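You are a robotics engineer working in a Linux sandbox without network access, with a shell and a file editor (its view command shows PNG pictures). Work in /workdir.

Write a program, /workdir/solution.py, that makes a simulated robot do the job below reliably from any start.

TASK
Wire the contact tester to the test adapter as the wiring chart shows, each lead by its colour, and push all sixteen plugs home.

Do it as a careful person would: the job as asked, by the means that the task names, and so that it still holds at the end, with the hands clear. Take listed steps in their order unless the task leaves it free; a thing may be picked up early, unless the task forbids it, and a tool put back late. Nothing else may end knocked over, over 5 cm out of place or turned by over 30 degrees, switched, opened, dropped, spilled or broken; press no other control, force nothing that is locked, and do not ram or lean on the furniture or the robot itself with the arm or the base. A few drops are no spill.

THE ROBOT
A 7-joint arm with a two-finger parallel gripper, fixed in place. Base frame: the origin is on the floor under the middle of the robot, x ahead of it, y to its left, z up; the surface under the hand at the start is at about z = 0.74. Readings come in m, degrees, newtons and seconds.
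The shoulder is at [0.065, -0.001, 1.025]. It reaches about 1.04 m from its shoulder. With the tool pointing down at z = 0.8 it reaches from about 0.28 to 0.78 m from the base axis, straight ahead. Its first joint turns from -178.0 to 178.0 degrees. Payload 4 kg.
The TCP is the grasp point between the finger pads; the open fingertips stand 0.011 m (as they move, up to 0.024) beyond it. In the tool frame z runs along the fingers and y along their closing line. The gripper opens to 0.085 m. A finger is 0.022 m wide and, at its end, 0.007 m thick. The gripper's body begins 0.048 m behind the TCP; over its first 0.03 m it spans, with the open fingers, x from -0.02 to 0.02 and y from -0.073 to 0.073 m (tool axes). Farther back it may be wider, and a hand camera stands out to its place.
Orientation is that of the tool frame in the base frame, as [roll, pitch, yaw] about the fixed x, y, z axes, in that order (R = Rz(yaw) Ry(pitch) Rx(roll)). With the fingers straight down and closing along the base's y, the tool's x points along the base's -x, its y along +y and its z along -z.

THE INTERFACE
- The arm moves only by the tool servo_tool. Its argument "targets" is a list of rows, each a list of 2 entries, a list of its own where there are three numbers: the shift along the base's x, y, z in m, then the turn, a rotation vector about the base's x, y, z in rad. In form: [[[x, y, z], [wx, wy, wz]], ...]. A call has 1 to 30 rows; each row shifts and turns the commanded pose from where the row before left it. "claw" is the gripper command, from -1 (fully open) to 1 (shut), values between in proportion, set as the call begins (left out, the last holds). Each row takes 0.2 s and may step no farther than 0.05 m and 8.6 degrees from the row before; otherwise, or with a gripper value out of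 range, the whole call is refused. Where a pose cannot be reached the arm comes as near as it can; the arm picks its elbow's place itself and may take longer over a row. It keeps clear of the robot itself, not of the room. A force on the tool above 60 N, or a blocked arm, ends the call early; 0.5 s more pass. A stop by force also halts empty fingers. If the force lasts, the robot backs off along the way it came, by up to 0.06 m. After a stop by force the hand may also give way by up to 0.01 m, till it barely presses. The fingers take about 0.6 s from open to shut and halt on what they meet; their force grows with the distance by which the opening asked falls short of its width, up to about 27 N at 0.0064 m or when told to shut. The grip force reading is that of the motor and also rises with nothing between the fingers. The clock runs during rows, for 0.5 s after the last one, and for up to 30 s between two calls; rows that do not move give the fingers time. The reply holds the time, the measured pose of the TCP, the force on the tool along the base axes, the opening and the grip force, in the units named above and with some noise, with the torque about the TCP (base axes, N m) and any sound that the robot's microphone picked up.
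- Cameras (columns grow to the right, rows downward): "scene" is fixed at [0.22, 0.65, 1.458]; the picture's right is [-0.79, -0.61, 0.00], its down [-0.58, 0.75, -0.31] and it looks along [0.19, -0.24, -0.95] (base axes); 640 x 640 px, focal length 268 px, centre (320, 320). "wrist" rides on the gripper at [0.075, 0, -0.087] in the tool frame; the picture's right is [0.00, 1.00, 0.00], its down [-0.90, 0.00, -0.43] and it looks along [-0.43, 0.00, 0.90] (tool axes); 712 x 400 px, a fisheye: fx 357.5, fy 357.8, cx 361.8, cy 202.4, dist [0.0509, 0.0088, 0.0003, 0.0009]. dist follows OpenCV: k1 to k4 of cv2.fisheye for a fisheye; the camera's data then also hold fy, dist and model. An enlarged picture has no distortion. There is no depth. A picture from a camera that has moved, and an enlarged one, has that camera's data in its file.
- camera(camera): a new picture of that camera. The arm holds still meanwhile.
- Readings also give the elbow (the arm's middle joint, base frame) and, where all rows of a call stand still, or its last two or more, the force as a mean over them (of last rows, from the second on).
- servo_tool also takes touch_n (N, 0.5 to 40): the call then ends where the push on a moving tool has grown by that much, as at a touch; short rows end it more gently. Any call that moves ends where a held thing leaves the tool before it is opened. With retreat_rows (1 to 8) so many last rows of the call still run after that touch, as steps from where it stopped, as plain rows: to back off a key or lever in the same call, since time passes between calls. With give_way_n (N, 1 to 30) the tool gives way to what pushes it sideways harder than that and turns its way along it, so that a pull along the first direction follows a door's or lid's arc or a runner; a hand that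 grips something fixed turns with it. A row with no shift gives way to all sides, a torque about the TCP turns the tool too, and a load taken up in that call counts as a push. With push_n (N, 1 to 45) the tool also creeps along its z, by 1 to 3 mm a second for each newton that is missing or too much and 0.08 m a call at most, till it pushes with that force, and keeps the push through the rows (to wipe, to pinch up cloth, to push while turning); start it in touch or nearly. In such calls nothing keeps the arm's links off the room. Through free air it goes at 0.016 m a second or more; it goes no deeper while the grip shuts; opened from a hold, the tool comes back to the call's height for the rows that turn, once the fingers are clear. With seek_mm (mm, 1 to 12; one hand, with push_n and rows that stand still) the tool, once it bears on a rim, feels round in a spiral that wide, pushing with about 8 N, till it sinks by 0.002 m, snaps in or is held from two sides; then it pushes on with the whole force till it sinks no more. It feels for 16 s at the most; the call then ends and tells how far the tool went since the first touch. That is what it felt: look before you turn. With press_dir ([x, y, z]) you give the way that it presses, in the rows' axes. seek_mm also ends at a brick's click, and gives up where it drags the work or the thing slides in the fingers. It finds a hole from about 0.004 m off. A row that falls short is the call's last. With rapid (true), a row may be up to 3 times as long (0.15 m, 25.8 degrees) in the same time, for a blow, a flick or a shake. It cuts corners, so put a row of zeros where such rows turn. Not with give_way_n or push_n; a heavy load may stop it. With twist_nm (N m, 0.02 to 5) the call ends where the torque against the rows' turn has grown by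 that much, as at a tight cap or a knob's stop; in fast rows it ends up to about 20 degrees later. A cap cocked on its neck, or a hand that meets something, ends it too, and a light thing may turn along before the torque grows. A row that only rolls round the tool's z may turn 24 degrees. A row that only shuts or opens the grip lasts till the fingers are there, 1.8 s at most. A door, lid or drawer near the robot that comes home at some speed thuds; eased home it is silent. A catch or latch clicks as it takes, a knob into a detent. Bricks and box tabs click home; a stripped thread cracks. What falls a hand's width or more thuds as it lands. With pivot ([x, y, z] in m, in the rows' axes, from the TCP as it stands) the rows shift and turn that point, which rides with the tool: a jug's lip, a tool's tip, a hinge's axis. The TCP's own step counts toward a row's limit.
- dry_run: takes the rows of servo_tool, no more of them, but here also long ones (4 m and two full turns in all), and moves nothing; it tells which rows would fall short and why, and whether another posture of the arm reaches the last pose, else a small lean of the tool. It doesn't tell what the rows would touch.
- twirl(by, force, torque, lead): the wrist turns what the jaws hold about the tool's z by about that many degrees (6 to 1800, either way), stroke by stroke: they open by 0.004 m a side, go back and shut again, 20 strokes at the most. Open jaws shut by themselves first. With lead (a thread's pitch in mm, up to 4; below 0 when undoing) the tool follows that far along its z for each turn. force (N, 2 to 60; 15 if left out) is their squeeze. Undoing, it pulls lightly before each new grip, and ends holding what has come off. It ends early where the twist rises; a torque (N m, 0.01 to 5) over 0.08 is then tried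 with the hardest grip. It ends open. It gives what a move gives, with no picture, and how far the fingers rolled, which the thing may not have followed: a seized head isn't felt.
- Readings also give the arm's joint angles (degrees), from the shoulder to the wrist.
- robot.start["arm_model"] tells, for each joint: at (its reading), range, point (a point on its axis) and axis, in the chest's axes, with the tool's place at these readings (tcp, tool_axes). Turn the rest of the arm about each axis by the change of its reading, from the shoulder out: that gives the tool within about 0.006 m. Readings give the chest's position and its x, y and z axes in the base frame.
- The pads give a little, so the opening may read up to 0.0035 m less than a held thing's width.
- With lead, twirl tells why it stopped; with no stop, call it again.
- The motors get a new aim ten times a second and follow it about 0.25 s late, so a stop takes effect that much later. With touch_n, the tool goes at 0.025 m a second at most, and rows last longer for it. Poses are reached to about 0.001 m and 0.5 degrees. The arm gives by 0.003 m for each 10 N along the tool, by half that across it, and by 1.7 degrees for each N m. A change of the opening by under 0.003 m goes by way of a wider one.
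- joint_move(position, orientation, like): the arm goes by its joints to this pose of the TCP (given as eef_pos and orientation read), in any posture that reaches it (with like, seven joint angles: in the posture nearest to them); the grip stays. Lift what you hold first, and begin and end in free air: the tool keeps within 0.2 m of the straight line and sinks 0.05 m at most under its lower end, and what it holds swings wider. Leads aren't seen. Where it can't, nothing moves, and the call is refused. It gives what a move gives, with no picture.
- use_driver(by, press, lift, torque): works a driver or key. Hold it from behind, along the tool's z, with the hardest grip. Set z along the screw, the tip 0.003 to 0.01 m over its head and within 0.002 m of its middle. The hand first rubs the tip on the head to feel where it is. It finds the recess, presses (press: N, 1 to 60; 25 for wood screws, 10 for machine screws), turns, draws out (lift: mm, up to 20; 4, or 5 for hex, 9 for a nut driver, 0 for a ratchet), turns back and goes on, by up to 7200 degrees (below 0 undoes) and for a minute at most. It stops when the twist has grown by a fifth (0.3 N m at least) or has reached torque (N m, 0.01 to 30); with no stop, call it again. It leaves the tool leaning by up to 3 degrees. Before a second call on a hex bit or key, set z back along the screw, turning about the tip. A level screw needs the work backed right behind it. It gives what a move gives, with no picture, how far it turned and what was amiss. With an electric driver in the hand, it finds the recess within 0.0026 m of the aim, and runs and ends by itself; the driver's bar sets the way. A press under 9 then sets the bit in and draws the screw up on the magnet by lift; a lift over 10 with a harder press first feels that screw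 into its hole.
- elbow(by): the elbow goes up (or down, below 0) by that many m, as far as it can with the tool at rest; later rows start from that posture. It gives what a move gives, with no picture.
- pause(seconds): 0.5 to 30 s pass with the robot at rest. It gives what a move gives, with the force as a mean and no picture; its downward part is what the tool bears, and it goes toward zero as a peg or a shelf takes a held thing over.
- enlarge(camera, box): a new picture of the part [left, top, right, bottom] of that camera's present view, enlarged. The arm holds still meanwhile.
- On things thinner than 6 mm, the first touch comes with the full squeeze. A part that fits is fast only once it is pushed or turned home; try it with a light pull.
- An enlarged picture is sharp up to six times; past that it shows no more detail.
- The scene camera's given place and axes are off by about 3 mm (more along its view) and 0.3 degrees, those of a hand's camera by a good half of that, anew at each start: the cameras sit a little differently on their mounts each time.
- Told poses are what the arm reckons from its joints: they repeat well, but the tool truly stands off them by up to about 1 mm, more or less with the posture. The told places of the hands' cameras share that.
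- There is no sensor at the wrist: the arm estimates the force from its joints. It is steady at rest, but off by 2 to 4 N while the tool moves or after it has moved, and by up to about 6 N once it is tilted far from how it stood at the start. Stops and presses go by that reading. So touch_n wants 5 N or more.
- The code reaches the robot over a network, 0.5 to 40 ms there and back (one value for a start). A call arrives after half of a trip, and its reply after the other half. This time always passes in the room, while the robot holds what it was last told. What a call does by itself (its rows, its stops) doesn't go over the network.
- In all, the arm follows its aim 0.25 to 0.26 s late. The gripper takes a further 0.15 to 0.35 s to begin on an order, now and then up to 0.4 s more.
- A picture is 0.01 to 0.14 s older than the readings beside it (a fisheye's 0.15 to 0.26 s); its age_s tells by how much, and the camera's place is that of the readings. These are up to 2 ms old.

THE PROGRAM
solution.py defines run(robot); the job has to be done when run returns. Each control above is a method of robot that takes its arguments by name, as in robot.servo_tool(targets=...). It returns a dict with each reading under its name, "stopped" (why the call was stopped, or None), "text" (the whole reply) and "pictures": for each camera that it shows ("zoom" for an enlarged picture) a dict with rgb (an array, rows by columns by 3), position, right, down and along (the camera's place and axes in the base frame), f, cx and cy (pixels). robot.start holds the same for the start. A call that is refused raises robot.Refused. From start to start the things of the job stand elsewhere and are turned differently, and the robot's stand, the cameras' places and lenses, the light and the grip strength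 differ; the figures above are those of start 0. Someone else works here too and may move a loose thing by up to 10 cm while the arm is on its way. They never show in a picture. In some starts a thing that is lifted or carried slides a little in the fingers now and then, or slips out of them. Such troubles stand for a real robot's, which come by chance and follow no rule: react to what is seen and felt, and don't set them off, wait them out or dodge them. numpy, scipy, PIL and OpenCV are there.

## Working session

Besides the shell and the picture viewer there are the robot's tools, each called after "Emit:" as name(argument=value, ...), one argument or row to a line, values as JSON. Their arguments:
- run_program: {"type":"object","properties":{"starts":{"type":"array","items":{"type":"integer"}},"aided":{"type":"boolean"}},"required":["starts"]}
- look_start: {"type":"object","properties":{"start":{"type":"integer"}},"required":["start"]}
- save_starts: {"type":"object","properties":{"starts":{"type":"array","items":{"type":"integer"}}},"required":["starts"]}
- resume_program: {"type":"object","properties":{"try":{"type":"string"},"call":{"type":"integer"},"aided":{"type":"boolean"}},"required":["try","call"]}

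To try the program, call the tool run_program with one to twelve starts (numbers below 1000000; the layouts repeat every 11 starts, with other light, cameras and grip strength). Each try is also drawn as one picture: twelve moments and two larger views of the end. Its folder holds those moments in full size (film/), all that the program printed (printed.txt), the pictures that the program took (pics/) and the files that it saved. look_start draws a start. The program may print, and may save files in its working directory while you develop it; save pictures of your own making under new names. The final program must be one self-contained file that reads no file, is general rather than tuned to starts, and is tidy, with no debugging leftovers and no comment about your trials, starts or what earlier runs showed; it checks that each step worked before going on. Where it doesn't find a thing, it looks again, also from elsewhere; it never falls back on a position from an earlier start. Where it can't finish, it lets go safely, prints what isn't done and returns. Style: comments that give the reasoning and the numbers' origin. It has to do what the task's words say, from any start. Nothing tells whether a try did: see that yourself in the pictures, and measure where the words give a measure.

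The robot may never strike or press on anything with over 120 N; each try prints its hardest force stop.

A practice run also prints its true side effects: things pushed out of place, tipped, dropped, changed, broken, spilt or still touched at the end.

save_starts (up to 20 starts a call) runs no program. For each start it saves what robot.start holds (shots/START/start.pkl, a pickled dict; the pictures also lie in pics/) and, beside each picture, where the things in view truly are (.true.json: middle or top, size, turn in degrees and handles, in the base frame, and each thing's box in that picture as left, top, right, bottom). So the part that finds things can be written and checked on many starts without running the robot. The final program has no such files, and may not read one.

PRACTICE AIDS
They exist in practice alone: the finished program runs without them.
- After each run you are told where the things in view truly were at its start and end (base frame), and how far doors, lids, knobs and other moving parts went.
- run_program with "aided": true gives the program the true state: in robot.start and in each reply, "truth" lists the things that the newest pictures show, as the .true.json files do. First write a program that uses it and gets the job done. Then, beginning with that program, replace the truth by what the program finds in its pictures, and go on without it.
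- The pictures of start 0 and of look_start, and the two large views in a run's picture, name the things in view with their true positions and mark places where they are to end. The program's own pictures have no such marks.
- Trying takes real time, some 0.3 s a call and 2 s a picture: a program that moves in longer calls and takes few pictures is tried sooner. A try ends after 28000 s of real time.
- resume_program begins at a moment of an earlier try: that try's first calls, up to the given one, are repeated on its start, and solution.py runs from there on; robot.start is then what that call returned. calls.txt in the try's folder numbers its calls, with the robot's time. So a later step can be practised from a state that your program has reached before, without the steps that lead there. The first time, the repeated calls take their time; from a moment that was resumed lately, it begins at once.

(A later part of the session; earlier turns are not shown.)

```bash
cd /workdir; cat src/50_work.py; cat src/90_dev.py; cat dev/e7.py dev/mk.sh
```

```text
# ---------------------------------------------------------------------------
# Handling plugs
# ---------------------------------------------------------------------------
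# A plug lies level but goes in upright, so it has to be held nearly along the fingers. Up to
# this angle between the two, the camera clears the plugs that already stand in their sockets.
MOST_PITCH = 37
PICK_OPENING = 0.022    # 4.5 mm of play beside a plug, and room to its twin
OVER_WIRES = 0.145      # plugged wires arch up to about 0.12 above the mat
LEAD_REACH = 0.35       # between the plugs' tails; the wire is 0.40 long
SIDES = {"left": np.array([-0.13, -0.01, 0]), "right": np.array([0.45, -0.01, 0])}
Grasp = collections.namedtuple("Grasp", "cost p R opening firm")


def grip_point(pitch):
    """The tool-frame place of the middle of a plug's body, held with its axis `pitch` degrees
    from the tool's z toward x. The pads' leading corner reaches 4.5 mm past the axis, which is
    2 mm short of the mat, and their tips stay behind the body's front."""
    c, s = np.cos(np.radians(pitch)), np.sin(np.radians(pitch))
    x = -0.0085 * c * np.sign(s)
    z = fingertip(2 * BODY_SIDE) - (0.0045 - (0.011 - abs(x)) * abs(c)) / abs(s)
    return np.stack([x + 0.001 * s * c, 0 * x, z + 0.001 * c * c], axis=-1)


class Worker:
    def __init__(self, arm):
        self.arm = arm
        self.plugged = {}       # socket name: colour
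        self.views = []         # the latest views of the place being worked at
        self.held = None        # the plug in the fingers, in the tool frame

    def standing(self):
        """Points on the plugs that stand in their sockets."""
        shape = np.column_stack(grid([-0.006, 0.006], [-0.006, 0.006], [0.015, 0.03, 0.045]))
        return np.vstack([np.zeros((0, 3))] + [SOCKETS[name] + shape for name in self.plugged])

    # ----- getting about -----

    def route(self, p, R, height=OVER_WIRES, point=None):
        """Stations to a tool pose: up, across with `point` (the fingertips if None) at that
        height or more, and down. If the straight way isn't free, it bends toward the robot."""
        arm = self.arm
        point = fingertip(0) * UP if point is None else point
        ends = [(q + UP * max(0, height - (q + Q @ point)[2]), Q) for q, Q in (arm.aim, (p, R))]
        across = arm.path(ends[1:], point, start=ends[0])
        options = []
        for inward, up in itertools.product((0, 0.04, 0.08, 0.13, -0.05, -0.1), (0, 0.05)):
            vias = [(q + up * UP + inward * unit((arm.shoulder - q) * [1, 1, 0]), Q)
                    for q, Q in (across[len(across) // 4], across[len(across) * 3 // 4])]
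            stations = [ends[0]] + (vias if inward or up else []) + [ends[1]]
            ps, Rs = map(np.array, zip(*arm.path(stations[1:], point, start=ends[0])))
            room = min(arm.ease(ps, Rs).min() + 0.1, (clearance(ps, Rs, arm.opening).min() - 0.005) / 0.01,
                       1 - 2 * crowding(ps, Rs, hand_boxes(arm.opening), self.standing() + 0.01 * UP).max())
            options.append((room, stations))
            if room > 0:
                break
        room, stations = max(options, key=lambda option: option[0])
        if room < 0: log("ROUTE tight", room)  #D
        return stations + [(p, R)]

    def go(self, p, R, height=OVER_WIRES, point=None, **options):
        point = fingertip(0) * UP if point is None else point
        self.arm.travel(self.route(p, R, height, point), point, **options)

    def roll_to(self, p, R):
        """How far joint 7 has to turn to reach these poses."""
        return abs(self.arm.posture(p, R)[1][6] - self.arm.posture(*self.arm.aim)[1][6])

    def survey(self, target, sight=-UP, distance=0.37):
        """Two views of a place, 9 cm apart, looking as nearly along `sight` as the arm can."""
        arm = self.arm
        heading, dip = grid(np.arange(-60, 250, 10.0), np.arange(30, 101, 5.0))
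        R = tool_axes(heading, dip)
        p = arm.viewpoint(target, distance, R, above=11)[0]
        looking = unit(target - p - R @ arm.mount[0])
        # Shifted both across and along the picture, so that edges of any direction give depth.
        shift = 0.04 * R[..., 1] + 0.02 * level(heading)
        ease = np.minimum(arm.ease(p - shift, R), arm.ease(p + shift, R))
        room = np.minimum(clearance(p - shift, R, FULL_OPENING), clearance(p + shift, R, FULL_OPENING))
        cost = (np.degrees(np.arccos(looking @ unit(sight))) / 10 + self.roll_to(p, R) / 90 - ease
                + 1.5 * abs(np.sin(np.radians(heading))) + 100 * ((ease < 0.1) | (room < 0.02)))
        i = cost.argmin()
        log("survey", target, heading[i], dip[i], cost[i])  #D
        self.views = []
        for place in sorted([p[i] - shift[i], p[i] + shift[i]], key=lambda q: norm(q - arm.aim[0])):
            self.go(place, R[i], opening=FULL_OPENING)
            self.views.append(arm.look(target))
        return self.views

    # ----- picking up -----

    def plan_grasp(self, plug, clutter):
        """The best tool pose for a plug. Square grips at a small pitch are preferred; failing
        that any will do, even askew (the closing pads turn the plug) or leaning sideways."""
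        arm = self.arm
        steep = abs(plug.axis[2]) > 0.7
        pitch, skew, lean, lift = grid(
            [30, 45, 55, 65, 75, 90, 105, 120, 135, -60, -75, -90, -105, -120, -135],
            [0, -15, 15, -28, 28, -40, 40],
            np.arange(-180, 180, 20) if steep else [0, -10, 10, -20, 20, -30, 30], [0, 0.002, 0.004, 0.0065])
        down = turn(np.radians(lean)[:, None] * plug.axis) @ unit(
            np.cross(np.cross(UP + 1e-3 * EX, plug.axis), plug.axis))
        ahead = turn(np.radians(skew)[:, None] * down) @ plug.axis
        a = np.radians(abs(pitch))[:, None]
        z = ahead * np.cos(a) + down * np.sin(a)
        x = (ahead * np.sin(a) - down * np.cos(a)) * np.sign(pitch)[:, None]
        R = np.stack([x, np.cross(z, x), z], axis=-1)
        p = plug.centre - lift[:, None] * down - np.einsum("nij,nj->ni", R, grip_point(pitch))
        opening = PICK_OPENING + 0.00035 * abs(skew)
        ease = arm.ease(p, R)
        firm = (pitch > 0) & (pitch < 100) & (lift < 0.003)
        cost = ((pitch != 30) * (1.5 + abs(abs(pitch) - 55) / 25) + 5 * ~firm + (skew / 18) ** 2
                + lift / 0.0015 + 3 * (1 - ease) + (0 if steep else abs(lean) / 6))
        ok = np.nonzero((ease > 0.05) & (z[:, 2] < -0.3))[0]
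        wires, plugs = (points[norm(points - plug.centre) < 0.15] for points in clutter.around(plug))
        for width in np.unique(opening[ok]):
            i = ok[opening[ok] == width]
            cost[i] += 100 * (clearance(p[i], R[i], width) < 0.0005)
            i = i[cost[i] < 100]
            boxes = hand_boxes(width)
            between = (-0.011, -width / 2 - 0.007, -0.014, 0.011, width / 2 + 0.007, 0.023)
            cost[i] += np.minimum(crowding(p[i], R[i], boxes, plugs), 20) * 0.7
            cost[i] += np.minimum(crowding(p[i], R[i], between, wires), 6) * 0.7
            cost[i] += 100 * crowding(p[i], R[i], boxes, self.standing())
        if not len(ok) or cost[ok].min() >= 100:
            return None
        i = ok[cost[ok].argmin()]
        log("  grasp", plug, "pitch", pitch[i], "skew", skew[i], "lean", lean[i], "lift", lift[i], "ease", ease[i], "cost", cost[i])  #D
        return Grasp(cost[i], p[i], R[i], opening[i], firm[i])

    def pick(self, colour, plug, grasp, clutter):
        """Takes a plug that the survey found, after a last look from just above it."""
        arm = self.arm
        self.go(grasp.p + 0.055 * UP, grasp.R, opening=0.05)
        close = arm.look(plug.centre, 260)
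        plug = refine_plug(plug_scorer(self.views + [close], colour), plug)
        still = plug_scorer([close], colour)(plug.centre[None], plug.axis[None], 1)[0]
        log("  close", plug, still)  #D
        if still < 0.3 or plug.score < 0.35:
            raise Trouble("the plug is no longer where it was seen")
        grasp = self.plan_grasp(plug, clutter)
        if grasp is None:
            raise Trouble("the fingers can't get at the plug")
        arm.grip(grasp.opening)
        self.go(grasp.p + 0.018 * UP, grasp.R, height=plug.centre[2] + 0.03)
        if arm.move(grasp.p, grasp.R, step=0.004, touch_n=6):
            short = (arm.pose[0] - grasp.p)[2]
            log("  touched", short)  #D
            if short > 0.005:
                raise Trouble("something lies under the fingers")
            arm.move(arm.pose[0] + 0.001 * UP)
        elif arm.pose[0][2] > grasp.p[2] + 0.001:
            arm.move(arm.aim[0] + grasp.p - arm.pose[0])
        arm.grip(0)
        log("  gripped", arm.opening, arm.pose[0] - grasp.p, arm.force, arm.joints)  #D
        self.expect_plug()
        held = plug.in_tool(*arm.pose)
        self.held = Plug(held.centre * [1, 0, 1], unit(held.axis * [1, 0, 1]))
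        return grasp.firm

    def expect_plug(self):
        if not 0.0115 < self.arm.opening < 0.019:   # across the flats up to across the edges
            raise Trouble("the fingers don't hold the plug's body")

    def check_held(self, play=1.0, size=220):
        self.expect_plug()
        p, R = self.arm.pose
        view = self.arm.look(p + R @ self.held.at(0.012), size)
        held = measure_held(view, self.held, play)
        if held.score < 0.55:
            held = max(held, measure_held(view, self.held, 2.5), key=lambda plug: plug.score)
        log("  held", (held.centre * 1000).round(1), round(pitch_of(held), 1), round(held.score, 2), "moved", ((held.at(PIN_END) - self.held.at(PIN_END)) * 1000).round(1), round(pitch_of(held) - pitch_of(self.held), 1), self.arm.opening)  #D
        if held.score < 0.4:
            raise Trouble("the plug doesn't sit right in the fingers")
        self.held = held
        return view

    # ----- changing the grip -----

    def swivel(self):
        """Turns the plug in the closed fingers to point nearly along them, by easing its tip
        against the side wall of the nearer box (they are screwed down)."""
        arm, held = self.arm, self.held
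        x, heading = (TESTER[0], 0.0) if arm.pose[0][0] < PANEL_MIDDLE[0] else (ADAPTER[3], 180.0)
        into = level(heading)
        # The plug turns about a point 3 mm behind the middle of what the pads cover.
        pivot, t = held.at(-0.004), np.linspace(0, 1, 13)
        pitch = pitch_of(held) + t * (26 - pitch_of(held))
        first_lean = np.clip(pitch[0] - 35, 12, 32)
        R = tool_axes(heading + 0 * t, 90 + first_lean + t * (10 - first_lean))
        tips = pivot + (PIN_END + 0.004) * pitched(pitch)
        give = np.minimum(t * 0.012, 0.003)[:, None] * into
        p = np.array([x, 0, 0.036]) + give - np.einsum("nij,nj->ni", R, tips)

        def cost(y):
            q = p + y * EY
            ease, boxes = arm.ease(q, R).min(), hand_boxes(arm.opening)
            return (abs(y - arm.pose[0][1]) / 0.06 + 2 * (1 - ease) + 100 * (ease < 0)
                    + 100 * (clearance(q - 0.004 * into, R, arm.opening).min() < 0)
                    + 10 * crowding(q, R, boxes, self.standing()).max()
                    + np.sqrt(crowding(q, R, boxes, self.standing() + 0.03 * UP).max()))

        y = min(np.arange(-0.11, 0.075, 0.011), key=cost)
        log("  swivel", y, cost(y), pitch[0])  #D
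        p += y * EY
        self.go(p[0] - 0.012 * into, R[0], height=0.06, point=tips[0], step=0.03)
        self.expect_plug()
        arm.follow(arm.path([(p[0], R[0])], step=0.005) + list(zip(p[1:], R[1:])), rest=1)
        q, Q = arm.pose
        gap = (np.array([x, 0, 0]) - q - Q @ pivot) @ into - 0.0015
        axis = into * gap + -UP * np.sqrt(max((PIN_END + 0.004) ** 2 - gap ** 2, 0))
        self.held = Plug(pivot + 0.004 * unit(axis @ Q * [1, 0, 1]), unit(axis @ Q * [1, 0, 1]))
        log("  swivelled", (q - p[-1]) * 1000, arm.force, pitch_of(self.held), arm.opening)  #D
        arm.travel([(p[-1] - 0.016 * into, R[-1]), (p[-1] - 0.03 * into + 0.025 * UP, R[-1])], step=0.015)
        self.check_held(1.5)

    def lay_down(self, plug, clutter, anchor):
        """Lays the held plug on a free spot where the fingers will get at it well."""
        arm, held = self.arm, self.held
        p0, R0 = arm.aim
        xs = np.arange(-0.24, -0.08, 0.015) if plug.centre[0] < PANEL_MIDDLE[0] else np.arange(0.41, 0.57, 0.015)
        x, y, swing = grid(xs, np.arange(-0.15, 0.14, 0.015), np.arange(-60, 61, 15.0))
        centre, heading = np.column_stack([x, y, np.full_like(x, BODY_SIDE)]), heading_of(plug.axis) + swing
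        axis = level(heading)
        pitch = pitch_of(held)
        R = tool_axes(heading, np.full_like(x, np.clip(abs(pitch), 30 if pitch > 0 else 60, 135))) * [np.sign(pitch), np.sign(pitch), 1]
        p = centre - R @ held.centre
        R2 = tool_axes(heading, np.full_like(x, 75))
        p2 = centre - R2 @ grip_point(75)
        ease, ease2 = arm.ease(p, R), arm.ease(p2, R2)
        cost = (norm(centre - 0.09 * axis - plug.at(-0.09)) / 0.04 + abs(swing) / 40 + (1 - ease)
                + 6 * (1 - ease2) + 100 * (ease < 0.05))
        for s, gap in [(PIN_END, 0.025), (0, 0.06), (-0.06, 0.025)]:
            cost += 100 * (box_distance(centre + s * axis, [TESTER, ADAPTER]) < gap)
            cost += 100 * ((centre + s * axis)[:, 1] < MAT[1] + 0.03)
        if anchor is not None:
            cost += 100 * (norm(centre - 0.06 * axis - anchor) > LEAD_REACH - 0.03)
        ok = np.argsort(cost)[:400]
        cost[ok] += 100 * (clearance(p[ok] + 0.006 * UP, R[ok], PICK_OPENING) < 0.002)
        wires, plugs = clutter.around(plug)
        flat = tool_axes(heading[ok], np.full(len(ok), 90.0))
        own = Plug(plug.at(-0.07), plug.axis).distance(wires) < 0.012   # this stretch comes along
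        cost[ok] += np.sqrt(crowding(centre[ok], flat, (-0.02, -0.015, -0.02, 0.02, 0.015, 0.02), wires[~own]))
        cost[ok] += np.sqrt(crowding(centre[ok], flat, (-0.05, -0.03, -0.02, 0.04, 0.03, 0.02), plugs)) * 2
        cost[ok] += 100 * crowding(p[ok], R[ok], hand_boxes(PICK_OPENING), self.standing())
        i = ok[cost[ok].argmin()]
        log("  rest", Plug(centre[i], axis[i]), ease[i], ease2[i], cost[i])  #D
        near = abs(plug.centre[0] - PANEL_MIDDLE[0]) > 0.19
        self.go(p[i] + 0.012 * UP, R[i], height=0.04 if near else OVER_WIRES, point=held.centre, step=0.02)
        if arm.move(p[i] + 0.001 * UP, step=0.003, touch_n=6):
            arm.move(arm.pose[0] + 0.0007 * UP)
        self.let_go()

    def let_go(self):
        self.held = None
        self.arm.grip(PICK_OPENING + 0.002)
        self.arm.move(self.arm.aim[0] + 0.03 * UP, step=0.01)

    # ----- plugging in -----

    def plan_stance(self, name):
        """Tool axes with the held plug upright over a socket. The hand leans toward its camera,
        so that side should be free of plugs and their wires."""
        arm, held = self.arm, self.held
        heading = np.arange(-180, 180, 5.0)
        R = tool_axes(heading, np.full_like(heading, 90 + pitch_of(held)))
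        p = SOCKETS[name] - R @ held.at(BODY_HALF)
        ease = np.minimum(arm.ease(p, R), arm.ease(p + 0.11 * UP, R))
        boxes, standing = hand_boxes(PICK_OPENING), self.standing()
        cost = (3 * (1 - ease) + self.roll_to(p, R) / 120 + 2 * level(heading)[:, 1] + 100 * (ease < 0)
                + 100 * (clearance(p + 0.015 * UP, R, PICK_OPENING) < 0.005)
                + 5 * crowding(p, R, boxes, standing)
                + 0.5 * np.sqrt(crowding(p, R, boxes, standing + 0.03 * UP)))
        i = cost.argmin()
        log("  stance", name, heading[i], ease[i], cost[i])  #D
        return R[i]

    def pin_tip(self):
        p, R = self.arm.pose
        return p + R @ self.held.at(PIN_END)

    def peck(self, spot, R):
        """Lowers the pin on a spot till it meets something; returns the height of its tip."""
        arm = self.arm
        if self.pin_tip()[2] < PANEL_Z + 0.003:
            arm.move(arm.aim[0] * [1, 1, 0] + UP * (PANEL_Z + 0.008 - (R @ self.held.at(PIN_END))[2]), step=0.008)
        arm.move(spot + 0.008 * UP - R @ self.held.at(PIN_END), R, step=0.006)
        # Friction in the joints leaves the arm a millimetre or two off, so it corrects on the way.
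        for _ in range(2):
            arm.move(arm.aim[0] - 0.7 * (self.pin_tip() - spot) * [1, 1, 0] - 0.002 * UP)
        error = (self.pin_tip() - spot) * [1, 1, 0]
        arm.move(arm.aim[0] - 0.7 * error - 0.014 * UP, step=0.0025, touch_n=8)
        log("  peck", (error * 1000).round(1), ((self.pin_tip() - spot) * 1000).round(1), arm.force.round(1), bool(arm.reply["stopped"]))  #D
        return self.pin_tip()[2]

    def insert(self, colour, name, anchor, slack=1):
        arm, socket = self.arm, SOCKETS[name]
        R = self.plan_stance(name)
        tip = self.held.at(PIN_END)
        if anchor is not None and slack:
            for x in (anchor[0], (anchor[0] + socket[0]) / 2):
                via = np.array([x, 0.07 if slack > 0 else -0.16, 0.2])
                log("  via", via, arm.ease(via - R @ tip, R))  #D
                if arm.ease(via - R @ tip, R) > 0:
                    self.go(via - R @ tip, R, point=tip, step=0.03, rest=0)
        self.go(socket + 0.07 * UP - R @ tip, R, point=tip, step=0.03)
        self.expect_plug()
        arm.look(socket, 400)
        log("  over")  #D
        arm.move(socket + 0.014 * UP - R @ tip, R, step=0.02, rest=2)
        view = self.check_held(0.6, 270)
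        px = find_ring(view, socket, 0.004)
        if px is not None:
            socket = view.at_height(px, PANEL_Z)
        log("  ring", None if px is None else ((socket - SOCKETS[name]) * 1000).round(1))  #D
        heading = heading_of(R[:, 0])
        ahead, aside = level(heading), level(heading + 90)
        # A touch beside the hole tells how far the tip really is from the camera.
        floor = self.peck(socket + 0.006 * aside, tool_axes(heading, 90 + pitch_of(self.held)))
        sight = unit(self.held.at(PIN_END) - arm.mount[0])
        self.held.centre = self.held.centre + sight * (PANEL_Z - floor) / (arm.pose[1] @ sight)[2]
        R = tool_axes(heading, 90 + pitch_of(self.held))
        for a, b in [(0, 0), (1, 0), (-1, 0), (0, 1), (0, -1), (2, 0), (-2, 0)]:
            if self.peck(socket + 0.0025 * (a * ahead + b * aside), R) < PANEL_Z - 0.003:
                break
        else:
            raise Trouble("the pin didn't find its socket")
        depth = PANEL_Z - self.pin_tip()[2]
        arm.move(arm.pose[0] - (0.018 - depth + 0.016) * UP, step=0.003, touch_n=26)
        log("  push", ((self.pin_tip() - socket) * 1000).round(1), arm.force.round(1), arm.heard, bool(arm.reply["stopped"]), arm.opening)  #D
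        home = "snap" in arm.heard
        arm.unload()
        arm.grip(PICK_OPENING + 0.002)
        self.held = None
        self.plugged[name] = colour
        arm.move(arm.aim[0] - 0.05 * R[:, 2] + 0.01 * ahead, step=0.015)
        arm.look(socket, 300)
        log("RESULT", colour, name, "home" if home else "NOT HOME")  #D
        arm.move(arm.aim[0] - 0.06 * R[:, 2] + 0.03 * UP, step=0.02)

    def connect(self, colour, name, side, anchor, slack=1):
        arm = self.arm
        for attempt in range(5):
            try:
                views = self.survey(SIDES[side])
                plugs = [plug for plug in find_plugs(views, colour) if plug.score > 0.6
                         and all(norm(plug.centre - SOCKETS[n] - 0.03 * UP) > 0.025 for n in self.plugged)]
                log(colour, name, plugs)  #D
                clutter = Clutter(views)
                plans = [(self.plan_grasp(plug, clutter), plug) for plug in plugs[:2]]
                plans = [(grasp, plug) for grasp, plug in plans if grasp]
                if not plans:
                    log("RESULT", colour, name, "NOT FOUND" if not plugs else "NO GRASP")  #D
                    return False
                grasp, plug = min(plans, key=lambda plan: plan[0].cost + 50 * box_distance(plan[1].centre, [TESTER, ADAPTER]))
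                if not self.pick(colour, plug, grasp, clutter):
                    self.lay_down(plug, clutter, anchor)
                    continue
                arm.move(arm.aim[0] + 0.03 * UP, step=0.015, rest=1)
                if pitch_of(self.held) < MOST_PITCH:
                    self.check_held()
                else:
                    arm.look(arm.pose[0] + arm.pose[1] @ self.held.centre, 220); log("  lifted")  #D
                for _ in range(2):
                    if pitch_of(self.held) > MOST_PITCH:
                        self.swivel()
                self.insert(colour, name, anchor, slack)
                return True
            except Trouble as trouble:
                log("TROUBLE", trouble)  #D
                try:
                    if self.held is not None and arm.opening > 0.011:
                        self.lay_down(plug, clutter, anchor)
                except Trouble as trouble:
                    log("TROUBLE2", trouble)  #D
                self.let_go()
        log("RESULT", colour, name, "GAVE UP")  #D


import time as _time, pickle as _pickle
np.set_printoptions(precision=4, suppress=True, linewidth=200, legacy="1.25")
_T0 = _time.time(); _ARM = [None]; _N = [0]; _VIEWS = []
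def log(*a):
    arm = _ARM[0]
    a = [round(float(x), 4) if isinstance(x, (float, np.floating)) else x for x in a]
    with open("log.txt", "a") as f:
        print("[%d %.0f/%.0f]" % (_N[0], arm.reply.get("time_s", 0) if arm else 0, _time.time() - _T0), *a, file=f)
def dump(name, *a):
    _pickle.dump(a, open(name + ".pkl", "wb"))
class _Count:
    def __init__(s, r): s._r = r; s.start = r.start; s.Refused = r.Refused
    def __getattr__(s, k):
        def f(**kw):
            _N[0] += 1
            r = getattr(s._r, k)(**kw)
            s.truth = r.get("truth")
            if r.get("stopped") and "as much as was asked" not in r["stopped"]: log("STOP", r["stopped"][:200])
            if "would fall short" in r: log("DRY", r["text"][:200])
            if "thud" in str(r.get("heard")): log("THUD")
            return r
        return f
_look = Arm.look
def _look2(self, target, size=400):
    v = _look(self, target, size)
    v.n = _N[0]
    with open("views.pkl", "ab") as f:
        _pickle.dump(dict(n=_N[0], f=v.f, cx=v.centre[0], cy=v.centre[1], place=v.place, axes=v.axes, tool=v.tool, opening=v.opening, truth=self.robot.truth, origin=self.origin, frame=self.frame, sum=int(v.rgb.sum())), f)
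    return v
Arm.look = _look2
_init = Arm.__init__
def _init2(self, robot):
    _init(self, _Count(robot)); _ARM[0] = self
    log("wall", _time.strftime("%H:%M:%S"))
Arm.__init__ = _init2
def run(robot):
    arm=Arm(robot)
    calibrate(arm,robot.start['pictures']['scene'])
    w=Worker(arm)
    for c,a,b,side,sl in [("red","C","1","right",1),("yellow","A","3","right",1),("blue","2","F","left",1),("green","4","H","left",1),("white","5","B","left",1),("orange","7","D","left",1),("black","G","6","right",-1),("purple","E","8","right",-1)]:
        if w.connect(c,a,side,None):
            w.connect(c,b,side,SOCKETS[a]+0.042*UP,sl)
        w.go(*arm.viewpoint(PANEL_MIDDLE, 0.34, tool_axes(40 if side=='left' else 140, 75), above=6),opening=FULL_OPENING);arm.look(PANEL_MIDDLE);log("panel",c)
#!/bin/bash
cd /workdir; cat src/[1-8]*.py src/90_dev.py $1 > solution.py; python3 -m pyflakes solution.py 2>/dev/null | head; python3 -c "import ast;ast.parse(open('solution.py').read())"
```

```bash
cd /workdir; ls runs/011_start0 | head -30; ls runs/011_start0/film; cat dev/sh.py dev/lib.py dev/picks.py dev/lg.sh dev/u.py; python3 dev/picks.py 011
```

```text
calls.txt
film
film.png
log.txt
pics
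printed.txt
solution.py
views.pkl
00_0s.png
01_35s.png
02_69s.png
03_108s.png
04_153s.png
05_217s.png
06_303s.png
07_419s.png
08_580s.png
09_678s.png
10_793s.png
11_914s.png
"python3 sh.py run cols size n1 n2 ... | keyword(s) from the log"
from lib import *
import re
run=sys.argv[1];cols=int(sys.argv[2]);size=int(sys.argv[3]);keys=sys.argv[4:]
ims=[];L=[]
for run in run.split(','):
    d=glob.glob('/workdir/runs/*'+run)[0]
    ns={}
    for k in keys:
        if k.isdigit(): ns[int(k)]=''
        elif re.fullmatch(r'\d+-\d+',k):
            a,b=map(int,k.split('-'));ns.update({n:'' for n in range(a,b+1)})
        else:
            for l in open(d+'/log.txt'):
                m=re.match(r'\[(\d+) \S+\s+(.*)',l)
                if m and re.search(k,m[2]): ns[int(m[1])]=m[2][:40]
    V=views(run,set(ns))
    for n,v in V.items(): ims.append(v.rgb);L.append('%s %d %s'%(run.split('start')[-1],n,ns[n]))
mont(ims,'../pics/a.png',cols,size,L);print(len(ims))
import glob, pickle, json, os, sys
_src=''.join(open(f).read() for f in sorted(glob.glob('/workdir/src/[1-8]*.py')))
open('/tmp/_all.py','w').write(_src)
exec(compile(_src,'/tmp/_all.py','exec'))
from u import mont, Image
np.set_printoptions(precision=4,suppress=True,linewidth=180,legacy='1.25')
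def log(*a): pass
def dump(*a): pass
def views(run,only=None):
    "dict call number -> View of a try"
    run=glob.glob('/workdir/runs/*'+run)[0]
    fs=sorted(glob.glob(run+'/pics/*_zoom.json'),key=lambda f:int(os.path.basename(f).split('_')[0])); J=[json.load(open(f)) for f in fs]
    out={};k=0
    with open(run+'/views.pkl','rb') as f:
        while True:
            try: d=pickle.load(f)
            except EOFError: break
            pb=d['origin']+d['frame']@d['place']
            while not (abs(J[k]['f']-d['f'])<.06 and abs(J[k]['cx']-d['cx'])<.06 and abs(J[k]['cy']-d['cy'])<.06 and norm(pb-J[k]['position'])<0.012): k+=1
            if only is None or d['n'] in only:
                d['rgb']=np.array(Image.open(fs[k][:-4]+'png').convert('RGB'))
                v=View(d,d['place'],d['axes']);v.tool=d['tool'];v.opening=d['opening'];v.d=d;v.n=d['n'];out[d['n']]=v
            k+=1
    return out
import re,sys,glob
for d in sorted(sum([glob.glob('/workdir/runs/'+a+'*') for a in sys.argv[1:]],[])):
    print('==',d.split('/')[-1]);cur='';g='';line=''
    for l in open(d+'/log.txt'):
        m=re.match(r'\[(\d+) \S+\s+(.*)',l)
        if not m: continue
        n,t=m[1],m[2]
        short=lambda s:re.sub(r'\s+',' ',re.sub(r'(\d)\.\d*(?=[ \]])',r'\1',s)).replace('Plug(','').replace(' up0','').replace(')','').replace('[ ','[')
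        if re.match(r'[a-z]+ \w \[',t):
            if line: print(line)
            line=n+' '+short(t)
        elif t.startswith('grasp'): g=t
        elif t.startswith('gripped'):
            m=re.search(r'\[\s*(\S+)\s+(\S+).*pitch (\S+) skew (\S+) lean (\S+) lift (\S+)',g)
            line+=' | y%.0f p%s k%s l%s +%s w%.1f'%(float(m[2]),m[3],m[4],m[5],float(m[6])*1000,1000*float(t.split()[1]))
        elif t.startswith('held'):
            m=re.search(r'\] (\S+) (\S+)',t);line+=' %.0f/%s'%(float(m[1]),m[2][1:])
        elif t.startswith('peck'): line+='.'
        elif t.startswith('TROUBLE'): line+=' !'+t[8:34]
        elif t.startswith('THUD'): line+=' THUD'
        elif t.startswith('RESULT'): line+=' '+' '.join(t.split()[3:])
    print(line)
#!/bin/bash
# lg.sh run from to [exclude]
awk -v a=$2 -v b=$3 '/^\[/{n=substr($1,2)+0; if(n>=a&&n<=b) print}' /workdir/runs/*$1/log.txt | grep -v "${4:-zzzz}" | cut -c1-${W:-170}
import numpy as np, json, cv2, pickle, glob
from PIL import Image
np.set_printoptions(precision=4,suppress=True,linewidth=160)
def load(path):
    d=json.load(open(path.replace('.png','.json')))
    for k in ('position','right','down','along','dist'):
        if k in d: d[k]=np.array(d[k],float)
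    d['rgb']=np.array(Image.open(path).convert('RGB'))
    return d
def ray(p,uv):
    uv=np.asarray(uv,float)
    x=(uv[...,0]-p['cx'])/p['f']; y=(uv[...,1]-p['cy'])/p.get('fy',p['f'])
    if p.get('model')=='fisheye':
        rd=np.hypot(x,y)+1e-12; t=rd.copy(); k=p['dist']
        for _ in range(8): t=rd/(1+k[0]*t**2+k[1]*t**4+k[2]*t**6+k[3]*t**8)
        s=np.tan(t)/rd; x=x*s;y=y*s
    d=x[...,None]*p['right']+y[...,None]*p['down']+p['along']
    return d/np.linalg.norm(d,axis=-1,keepdims=True)
def proj(p,P):
    d=np.asarray(P,float)-p['position']; x=d@p['right'];y=d@p['down'];z=d@p['along']
    if p.get('model')=='fisheye':
        r=np.hypot(x,y)+1e-12;t=np.arctan2(r,z);k=p['dist']
        s=t*(1+k[0]*t**2+k[1]*t**4+k[2]*t**6+k[3]*t**8)/r
    else: s=1/z
    return np.stack([p['cx']+p['f']*x*s,p['cy']+p.get('fy',p['f'])*y*s],-1)
def onz(p,uv,z):
    d=ray(p,uv); return p['position']+d*((z-p['position'][2])/d[...,2])[...,None]
def onplane(p,uv,o,n):
    d=ray(p,uv); return p['position']+d*(((np.array(o)-p['position'])@n)/(d@n))[...,None]
def tri(obs):
    A=np.zeros((3,3));b=np.zeros(3)
    for p,uv in obs:
        d=ray(p,uv);M=np.eye(3)-np.outer(d,d);A+=M;b+=M@p['position']
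    return np.linalg.solve(A,b)
def mont(ims,out,n=3,s=640,labels=None):
    rows=(len(ims)+n-1)//n
    ims=[Image.open(i).convert('RGB') if isinstance(i,str) else Image.fromarray(i) for i in ims]
    ims=[i.resize((s,int(s*i.size[1]/i.size[0])),Image.LANCZOS) for i in ims]
    h=max(i.size[1] for i in ims)
    W=Image.new('RGB',(n*s,rows*h))
    for i,im in enumerate(ims):
        if labels:
            a=np.array(im);cv2.putText(a,str(labels[i]),(4,16),0,0.55,(0,0,0),3);cv2.putText(a,str(labels[i]),(4,16),0,0.55,(255,255,0),1);im=Image.fromarray(a)
        W.paste(im,((i%n)*s,(i//n)*h))
    W.save(out)
== 011_start0
13 red C [[444 -16 6] h-178 s0.94, [445 -59 6] h-167 s0.94] | y-16 p55 k15 l0 +0.0 w13.3 33/.77 33/.81.. home
50 red 1 [[403 -84 6] h-76 s0.93] | y-85 p90 k0 l0 +0.0 w13.0 36/.71 36/.82.. home
98 yellow A [[436 174 6] h-152 s0.95, [456 140 6] h-152 s0.94] | y140 p90 k0 l0 +0.0 w13.3 49/.68 34/.68 41/.71.. home
137 yellow 3 [[402 182 6] h68 s0.92] NO GRASP
143 blue 2 [[-82 23 6] h9 s0.91, [-88 63 6] h10 s0.90] | y23 p30 k-15 l0 +0.0 w13.0 32/.76 32/.8.. home
177 blue F [[-77 69 6] h100 s0.91] | y69 p75 k0 l0 +0.0 w13.3 25/.67 27/.8.. home
218 green 4 [[-108 -161 6] h12 s0.93, [-117 -122 6] h13 s0.93] | y-122 p30 k0 l0 +0.0 w13.3 32/.71 36/.77.... home THUD
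260 green H [[-68 -160 6] h-110 s0.91] | y-160 p75 k15 l0 +0.0 w13.3 30/.74 28/.83.. home
309 white 5 [[-107 144 6] h1 s0.95, [-107 104 6] h1 s0.95] | y104 p75 k-15 l0 +0.0 w13.3 38/.45 27/.52 28/.57.. home
352 white B [[-78 108 6] h120 s0.90] | y108 p-60 k15 l-10 +2.0 w13.3
369 white B [[-78 47 6] h-167 s0.94] | y48 p75 k0 l0 +0.0 w13.0 28/.54 28/.4 !the plug doesn't sit right ! the arm didn't get there  !the arm didn't get there ( !the arm didn't get there (
403 white B [[94 32 93] h107 up-60 s0.65] !the plug is no longer wher GAVE UP
415 orange 7 [[-106 -35 6] h-6 s0.90, [-110 -75 6] h-7 s0.89] | y-76 p30 k-15 l0 +0.0 w13.3 33/.71 33/.78.... home
459 orange D [[-81 -14 6] h114 s0.93] | y-14 p90 k0 l0 +2.0 w13.3 28/.68 31/.77.. home
500 black G [[465 -110 6] h157 s0.79, [449 -146 6] h157 s0.74] | y-146 p75 k0 l0 +0.0 w13.0 30/.78 32/.84.. home
536 black 6 [[421 -51 6] h50 s0.82] | y-52 p90 k0 l0 +0.0 w13.0 36/.69 43/.72.. home
580 purple E [[466 61 6] h-179 s0.88, [471 35 6] h-179 s0.88] | y61 p75 k0 l0 +2.0 w13.3 28/.6 32/.77.. home
617 purple 8 [[417 -21 11] h-34 up-20 s0.88] | y-22 p55 k0 l0 +0.0 w13.3 35/.71 36/.78.. home
== 011_start1
12 red C [[442 -21 6] h157 s0.94, [428 -60 6] h161 s0.93] | y-60 p30 k15 l0 +0.0 w13.2 31/.77 33/.82.. home
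50 red 1 [[469 4 6] h72 s0.93] | y3 p90 k0 l0 +0.0 w13.2 40/.78 30/.79 31/.84... home
103 yellow A [[443 179 6] h167 s0.95, [434 140 6] h167 s0.94] | y140 p30 k40 l0 +0.0 w13.2 29/.67 33/.71.. home
141 yellow 3 [[414 177 6] h59 s0.90] NO GRASP
149 blue 2 [[-90 57 6] h-1 s0.88, [-91 17 6] h0 s0.88] | y18 p55 k0 l0 +0.0 w12.8 44/.62 40/.67 40/.81... home
195 blue F [[-87 84 6] h105 s0.91] | y84 p75 k0 l0 +0.0 w13.2 58/.64 56/.63 57/.8.. home
247 green 4 [[-159 -134 6] h-11 s0.93, [-151 -95 6] h-11 s0.93] | y-96 p30 k-15 l0 +0.0 w13.2 33/.71 34/.74... home
285 green H [[-107 -134 6] h-128 s0.94] | y-134 p75 k0 l0 +0.0 w12.8 49/.5 46/.68 46/.71.. home
337 white 5 [[-126 156 6] h-17 s0.92, [-137 118 6] h-16 s0.92] | y118 p90 k0 l0 +2.0 w13.2 21/.23 !the plug doesn't sit right
361 white 5 [[-121 151 6] h49 s0.92, [-84 104 18] h2 up35 s0.85] | y152 p30 k0 l0 +0.0 w12.8 32/.58 33/.67... home
400 white B [[-63 79 6] h53 s0.76] | y79 p30 k0 l0 +0.0 w12.8 45/.61 33/.55 34/.62.. NOT HOME
441 orange 7 [[-98 -20 6] h0 s0.93, [-98 -60 6] h-0 s0.92] | y-60 p30 k0 l0 +0.0 w13.2 32/.73 32/.82... home
479 orange D [[-82 -7 6] h109 s0.93] | y-8 p90 k0 l0 +2.0 w12.8 67/.56 57/.65 57/.72........ !the pin didn't find its so
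555 orange D [[-148 -76 6] h75 s0.92] | y-76 p65 k15 l0 +0.0 w13.2 41/.75 39/.73 38/.74.. home
602 black G [[164 -97 49] h-90 up-7 s0.60] !the plug is no longer wher
610 black G [] NOT FOUND
619 purple E [[436 43 6] h178 s0.92, [437 83 6] h177 s0.92] | y44 p90 k0 l0 +0.0 w13.2 32/.33 !the plug doesn't sit right
644 purple E [[434 86 6] h161 s0.92, [415 62 14 ] h112 up-24 s0.89] | y62 p30 k0 l0 +0.0 w13.6 46/.59 32/.76 32/.76.. home
684 purple 8 [[383 93 15 ] h67 up-23 s0.85] | y92 p55 k-15 l0 +0.0 w13.2 32/.76 33/.8... home
== 011_start17
13 red C [[464 -21 6] h-159 s0.90, [478 -55 6] h-153 s0.88] | y-55 p90 k0 l0 +2.0 w13.3 41/.73 37/.77 38/.81... home
61 red 1 [[397 28 6] h88 s0.92] | y28 p30 k-28 l0 +2.0 w13.3 30/.59 34/.78.. home
102 yellow A [[443 154 6] h165 s0.95, [439 114 6] h167 s0.94] | y114 p-105 k-15 l-20 +6.5 w13.9
118 yellow A [[416 -42 6] h178 s0.93, [446 151 6] h135 s0.92] | y-42 p90 k0 l0 +0.0 w13.3 37/.7 41/.75.. home
155 yellow 3 [[415 82 10] h67 up-17 s0.92] | y82 p55 k0 l0 +0.0 w12.9 36/.75 37/.79.. home
198 blue 2 [[-79 54 6] h-4 s0.90, [-82 14 6] h-4 s0.90] | y14 p30 k-15 l0 +0.0 w13.3 32/.67 32/.84.. home
233 blue F [[-46 66 6] h83 s0.90] | y66 p45 k40 l-20 +6.5 w0.0 !the fingers don't hold the
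245 blue F [[-41 72 6] h72 s0.87] NO GRASP
251 green 4 [[-99 -112 6] h20 s0.93, [-85 -150 6] h20 s0.93] | y-150 p65 k0 l0 +0.0 w13.3 31/.74 31/.8.. home
287 green H [[-64 -83 10] h-111 up-16 s0.87] | y-83 p75 k0 l10 +0.0 w13.6 38/.66 28/.63 28/.81.. home
339 white 5 [[-153 138 6] h13 s0.95, [-145 99 6] h12 s0.94] | y99 p30 k-28 l0 +0.0 w13.3 31/.62 32/.58.. home
372 white B [[-144 138 6] h109 s0.94] | y138 p65 k0 l0 +0.0 w13.3 28/.52 26/.48... home
419 orange 7 [[-131 -19 6] h3 s0.93, [-149 -1 6] h32 s0.92] | y-20 p65 k0 l0 +2.0 w13.3 28/.7 28/.82.. home
454 orange D [[-62 14 22] h-171 up-42 s0.93] | y15 p55 k0 l0 +0.0 w13.3 28/.67 28/.79.. home
500 black G [[458 -105 6] h173 s0.64] | y-104 p90 k0 l0 +0.0 w13.3 31/.77 31/.84... home
542 black 6 [] NOT FOUND
550 purple E [[409 46 19] h32 up-31 s0.90, [393 63 15] h58 up-27 s0.87] | y46 p30 k15 l0 +0.0 w13.3 37/.58 60/.47........ !the pin didn't find its so
613 purple E [[415 51 14] h43 up-19 s0.88, [429 2 14] h32 up-9 s0.85, [302 139 80] h1 up-6 s0.64] | y52 p45 k0 l0 +0.0 w13.3 35/.75 36/.59... home
656 purple 8 [[386 -56 24] h7 up-43 s0.91] | y-57 p30 k15 l0 +0.0 w13.3 28/.62 31/.8.. home
== 011_start3
11 red C [[437 -15 6] h172 s0.93, [426 -54 6] h179 s0.93] | y-15 p75 k0 l0 +0.0 w12.7 44/.72 39/.74 40/.79.. home
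53 red 1 [[429 -54 6] h43 s0.90] !something lies under the f
64 red 1 [[430 -56 6] h40 s0.79] | y-56 p90 k0 l0 +0.0 w17.7 20/.38 !the plug doesn't sit right
91 red 1 [[534 -56 6] h1 s0.75] | y-57 p55 k0 l0 +0.0 w13.1 40/.7 37/.76 38/.78.. home
139 yellow A [[449 145 6] h162 s0.91, [437 107 6] h161 s0.91] | y107 p30 k15 l0 +0.0 w13.1 30/.69 32/.77.. home
171 yellow 3 [[424 154 6] h57 s0.90] | y154 p45 k-40 l10 +2.0 w13.1 27/.72 26/.59.. home
213 blue 2 [[-90 58 6] h8 s0.88, [-85 19 6] h8 s0.88] | y18 p30 k0 l0 +0.0 w12.7 32/.75 33/.79.. home
250 blue F [[-74 64 6] h128 s0.88] | y63 p65 k0 l0 +0.0 w13.1 37/.69 35/.69 35/.8.... home
305 green 4 [[-82 -132 6] h6 s0.93, [-87 -93 6] h6 s0.93] | y-93 p75 k-15 l0 +0.0 w13.1 36/.73 37/.77.. home
341 green H [[-46 -137 6] h-101 s0.91] | y-137 p90 k0 l0 +2.0 w13.1 31/.72 30/.8.. home
387 white 5 [[-121 123 6] h27 s0.94, [-139 159 6] h26 s0.94] | y122 p30 k-15 l0 +0.0 w13.1 32/.64 32/.55.. home
421 white B [[-100 85 16] h136 up14 s0.79] | y86 p90 k0 l0 +0.0 w13.1 31/.48 37/.41.. NOT HOME
461 orange 7 [[-106 -18 6] h1 s0.91, [-105 -58 6] h1 s0.91] | y-19 p30 k-15 l0 +0.0 w13.1 32/.69 32/.72.. home
493 orange D [[-54 -96 6] h136 s0.94] | y-96 p90 k-40 l0 +0.0 w13.1 21/.38 !the plug doesn't sit right
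523 orange D [[-198 -61 6] h-157 s0.65] | y-62 p55 k-15 l0 +0.0 w18.4 31/.73 31/.74.. home
569 black G [[409 -100 19] h165 up45 s0.63] | y-101 p90 k15 l20 +0.0 w0.0 !the fingers don't hold the
583 black G [[405 -113 6] h173 s0.66, [402 -141 6] h175 s0.65] !something lies under the f
594 black G [[402 -140 6] h174 s0.63, [405 -112 6] h175 s0.62] | y-112 p75 k15 l0 +2.0 w13.1 34/.76 35/.55... home
635 black 6 [[371 -146 6] h-98 s0.82] | y-146 p90 k0 l0 +0.0 w12.7 38/.65 32/.76 32/.84.. home
686 purple E [[453 22 6] h172 s0.80, [461 62 6] h166 s0.77] | y62 p65 k0 l0 +0.0 w13.1 38/.7 35/.67 40/.68.. home
725 purple 8 [[431 -17 23] h-18 up39 s0.71] | y-18 p90 k-15 l-20 +0.0 w12.7 32/.57 32/.68.... home
```

View /workdir/start0/pics/000_scene.png

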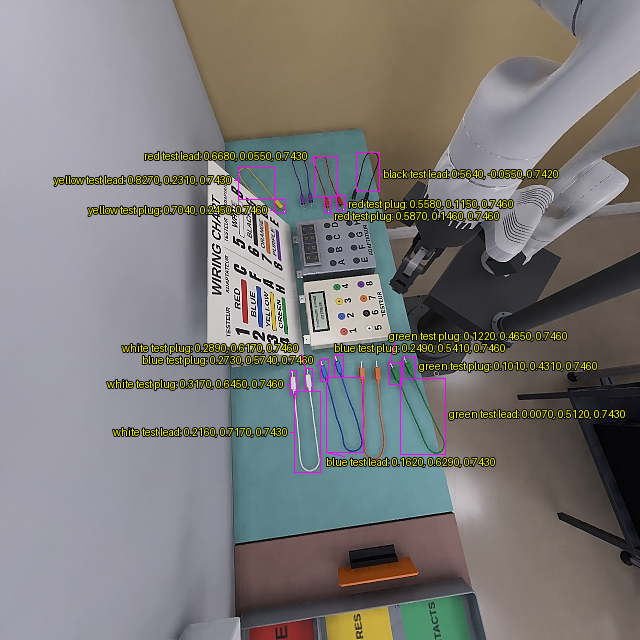

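```bash
cd /workdir/dev; python3 sh.py 011_start3,011_start17 4 500 panel
```

```text
16
```

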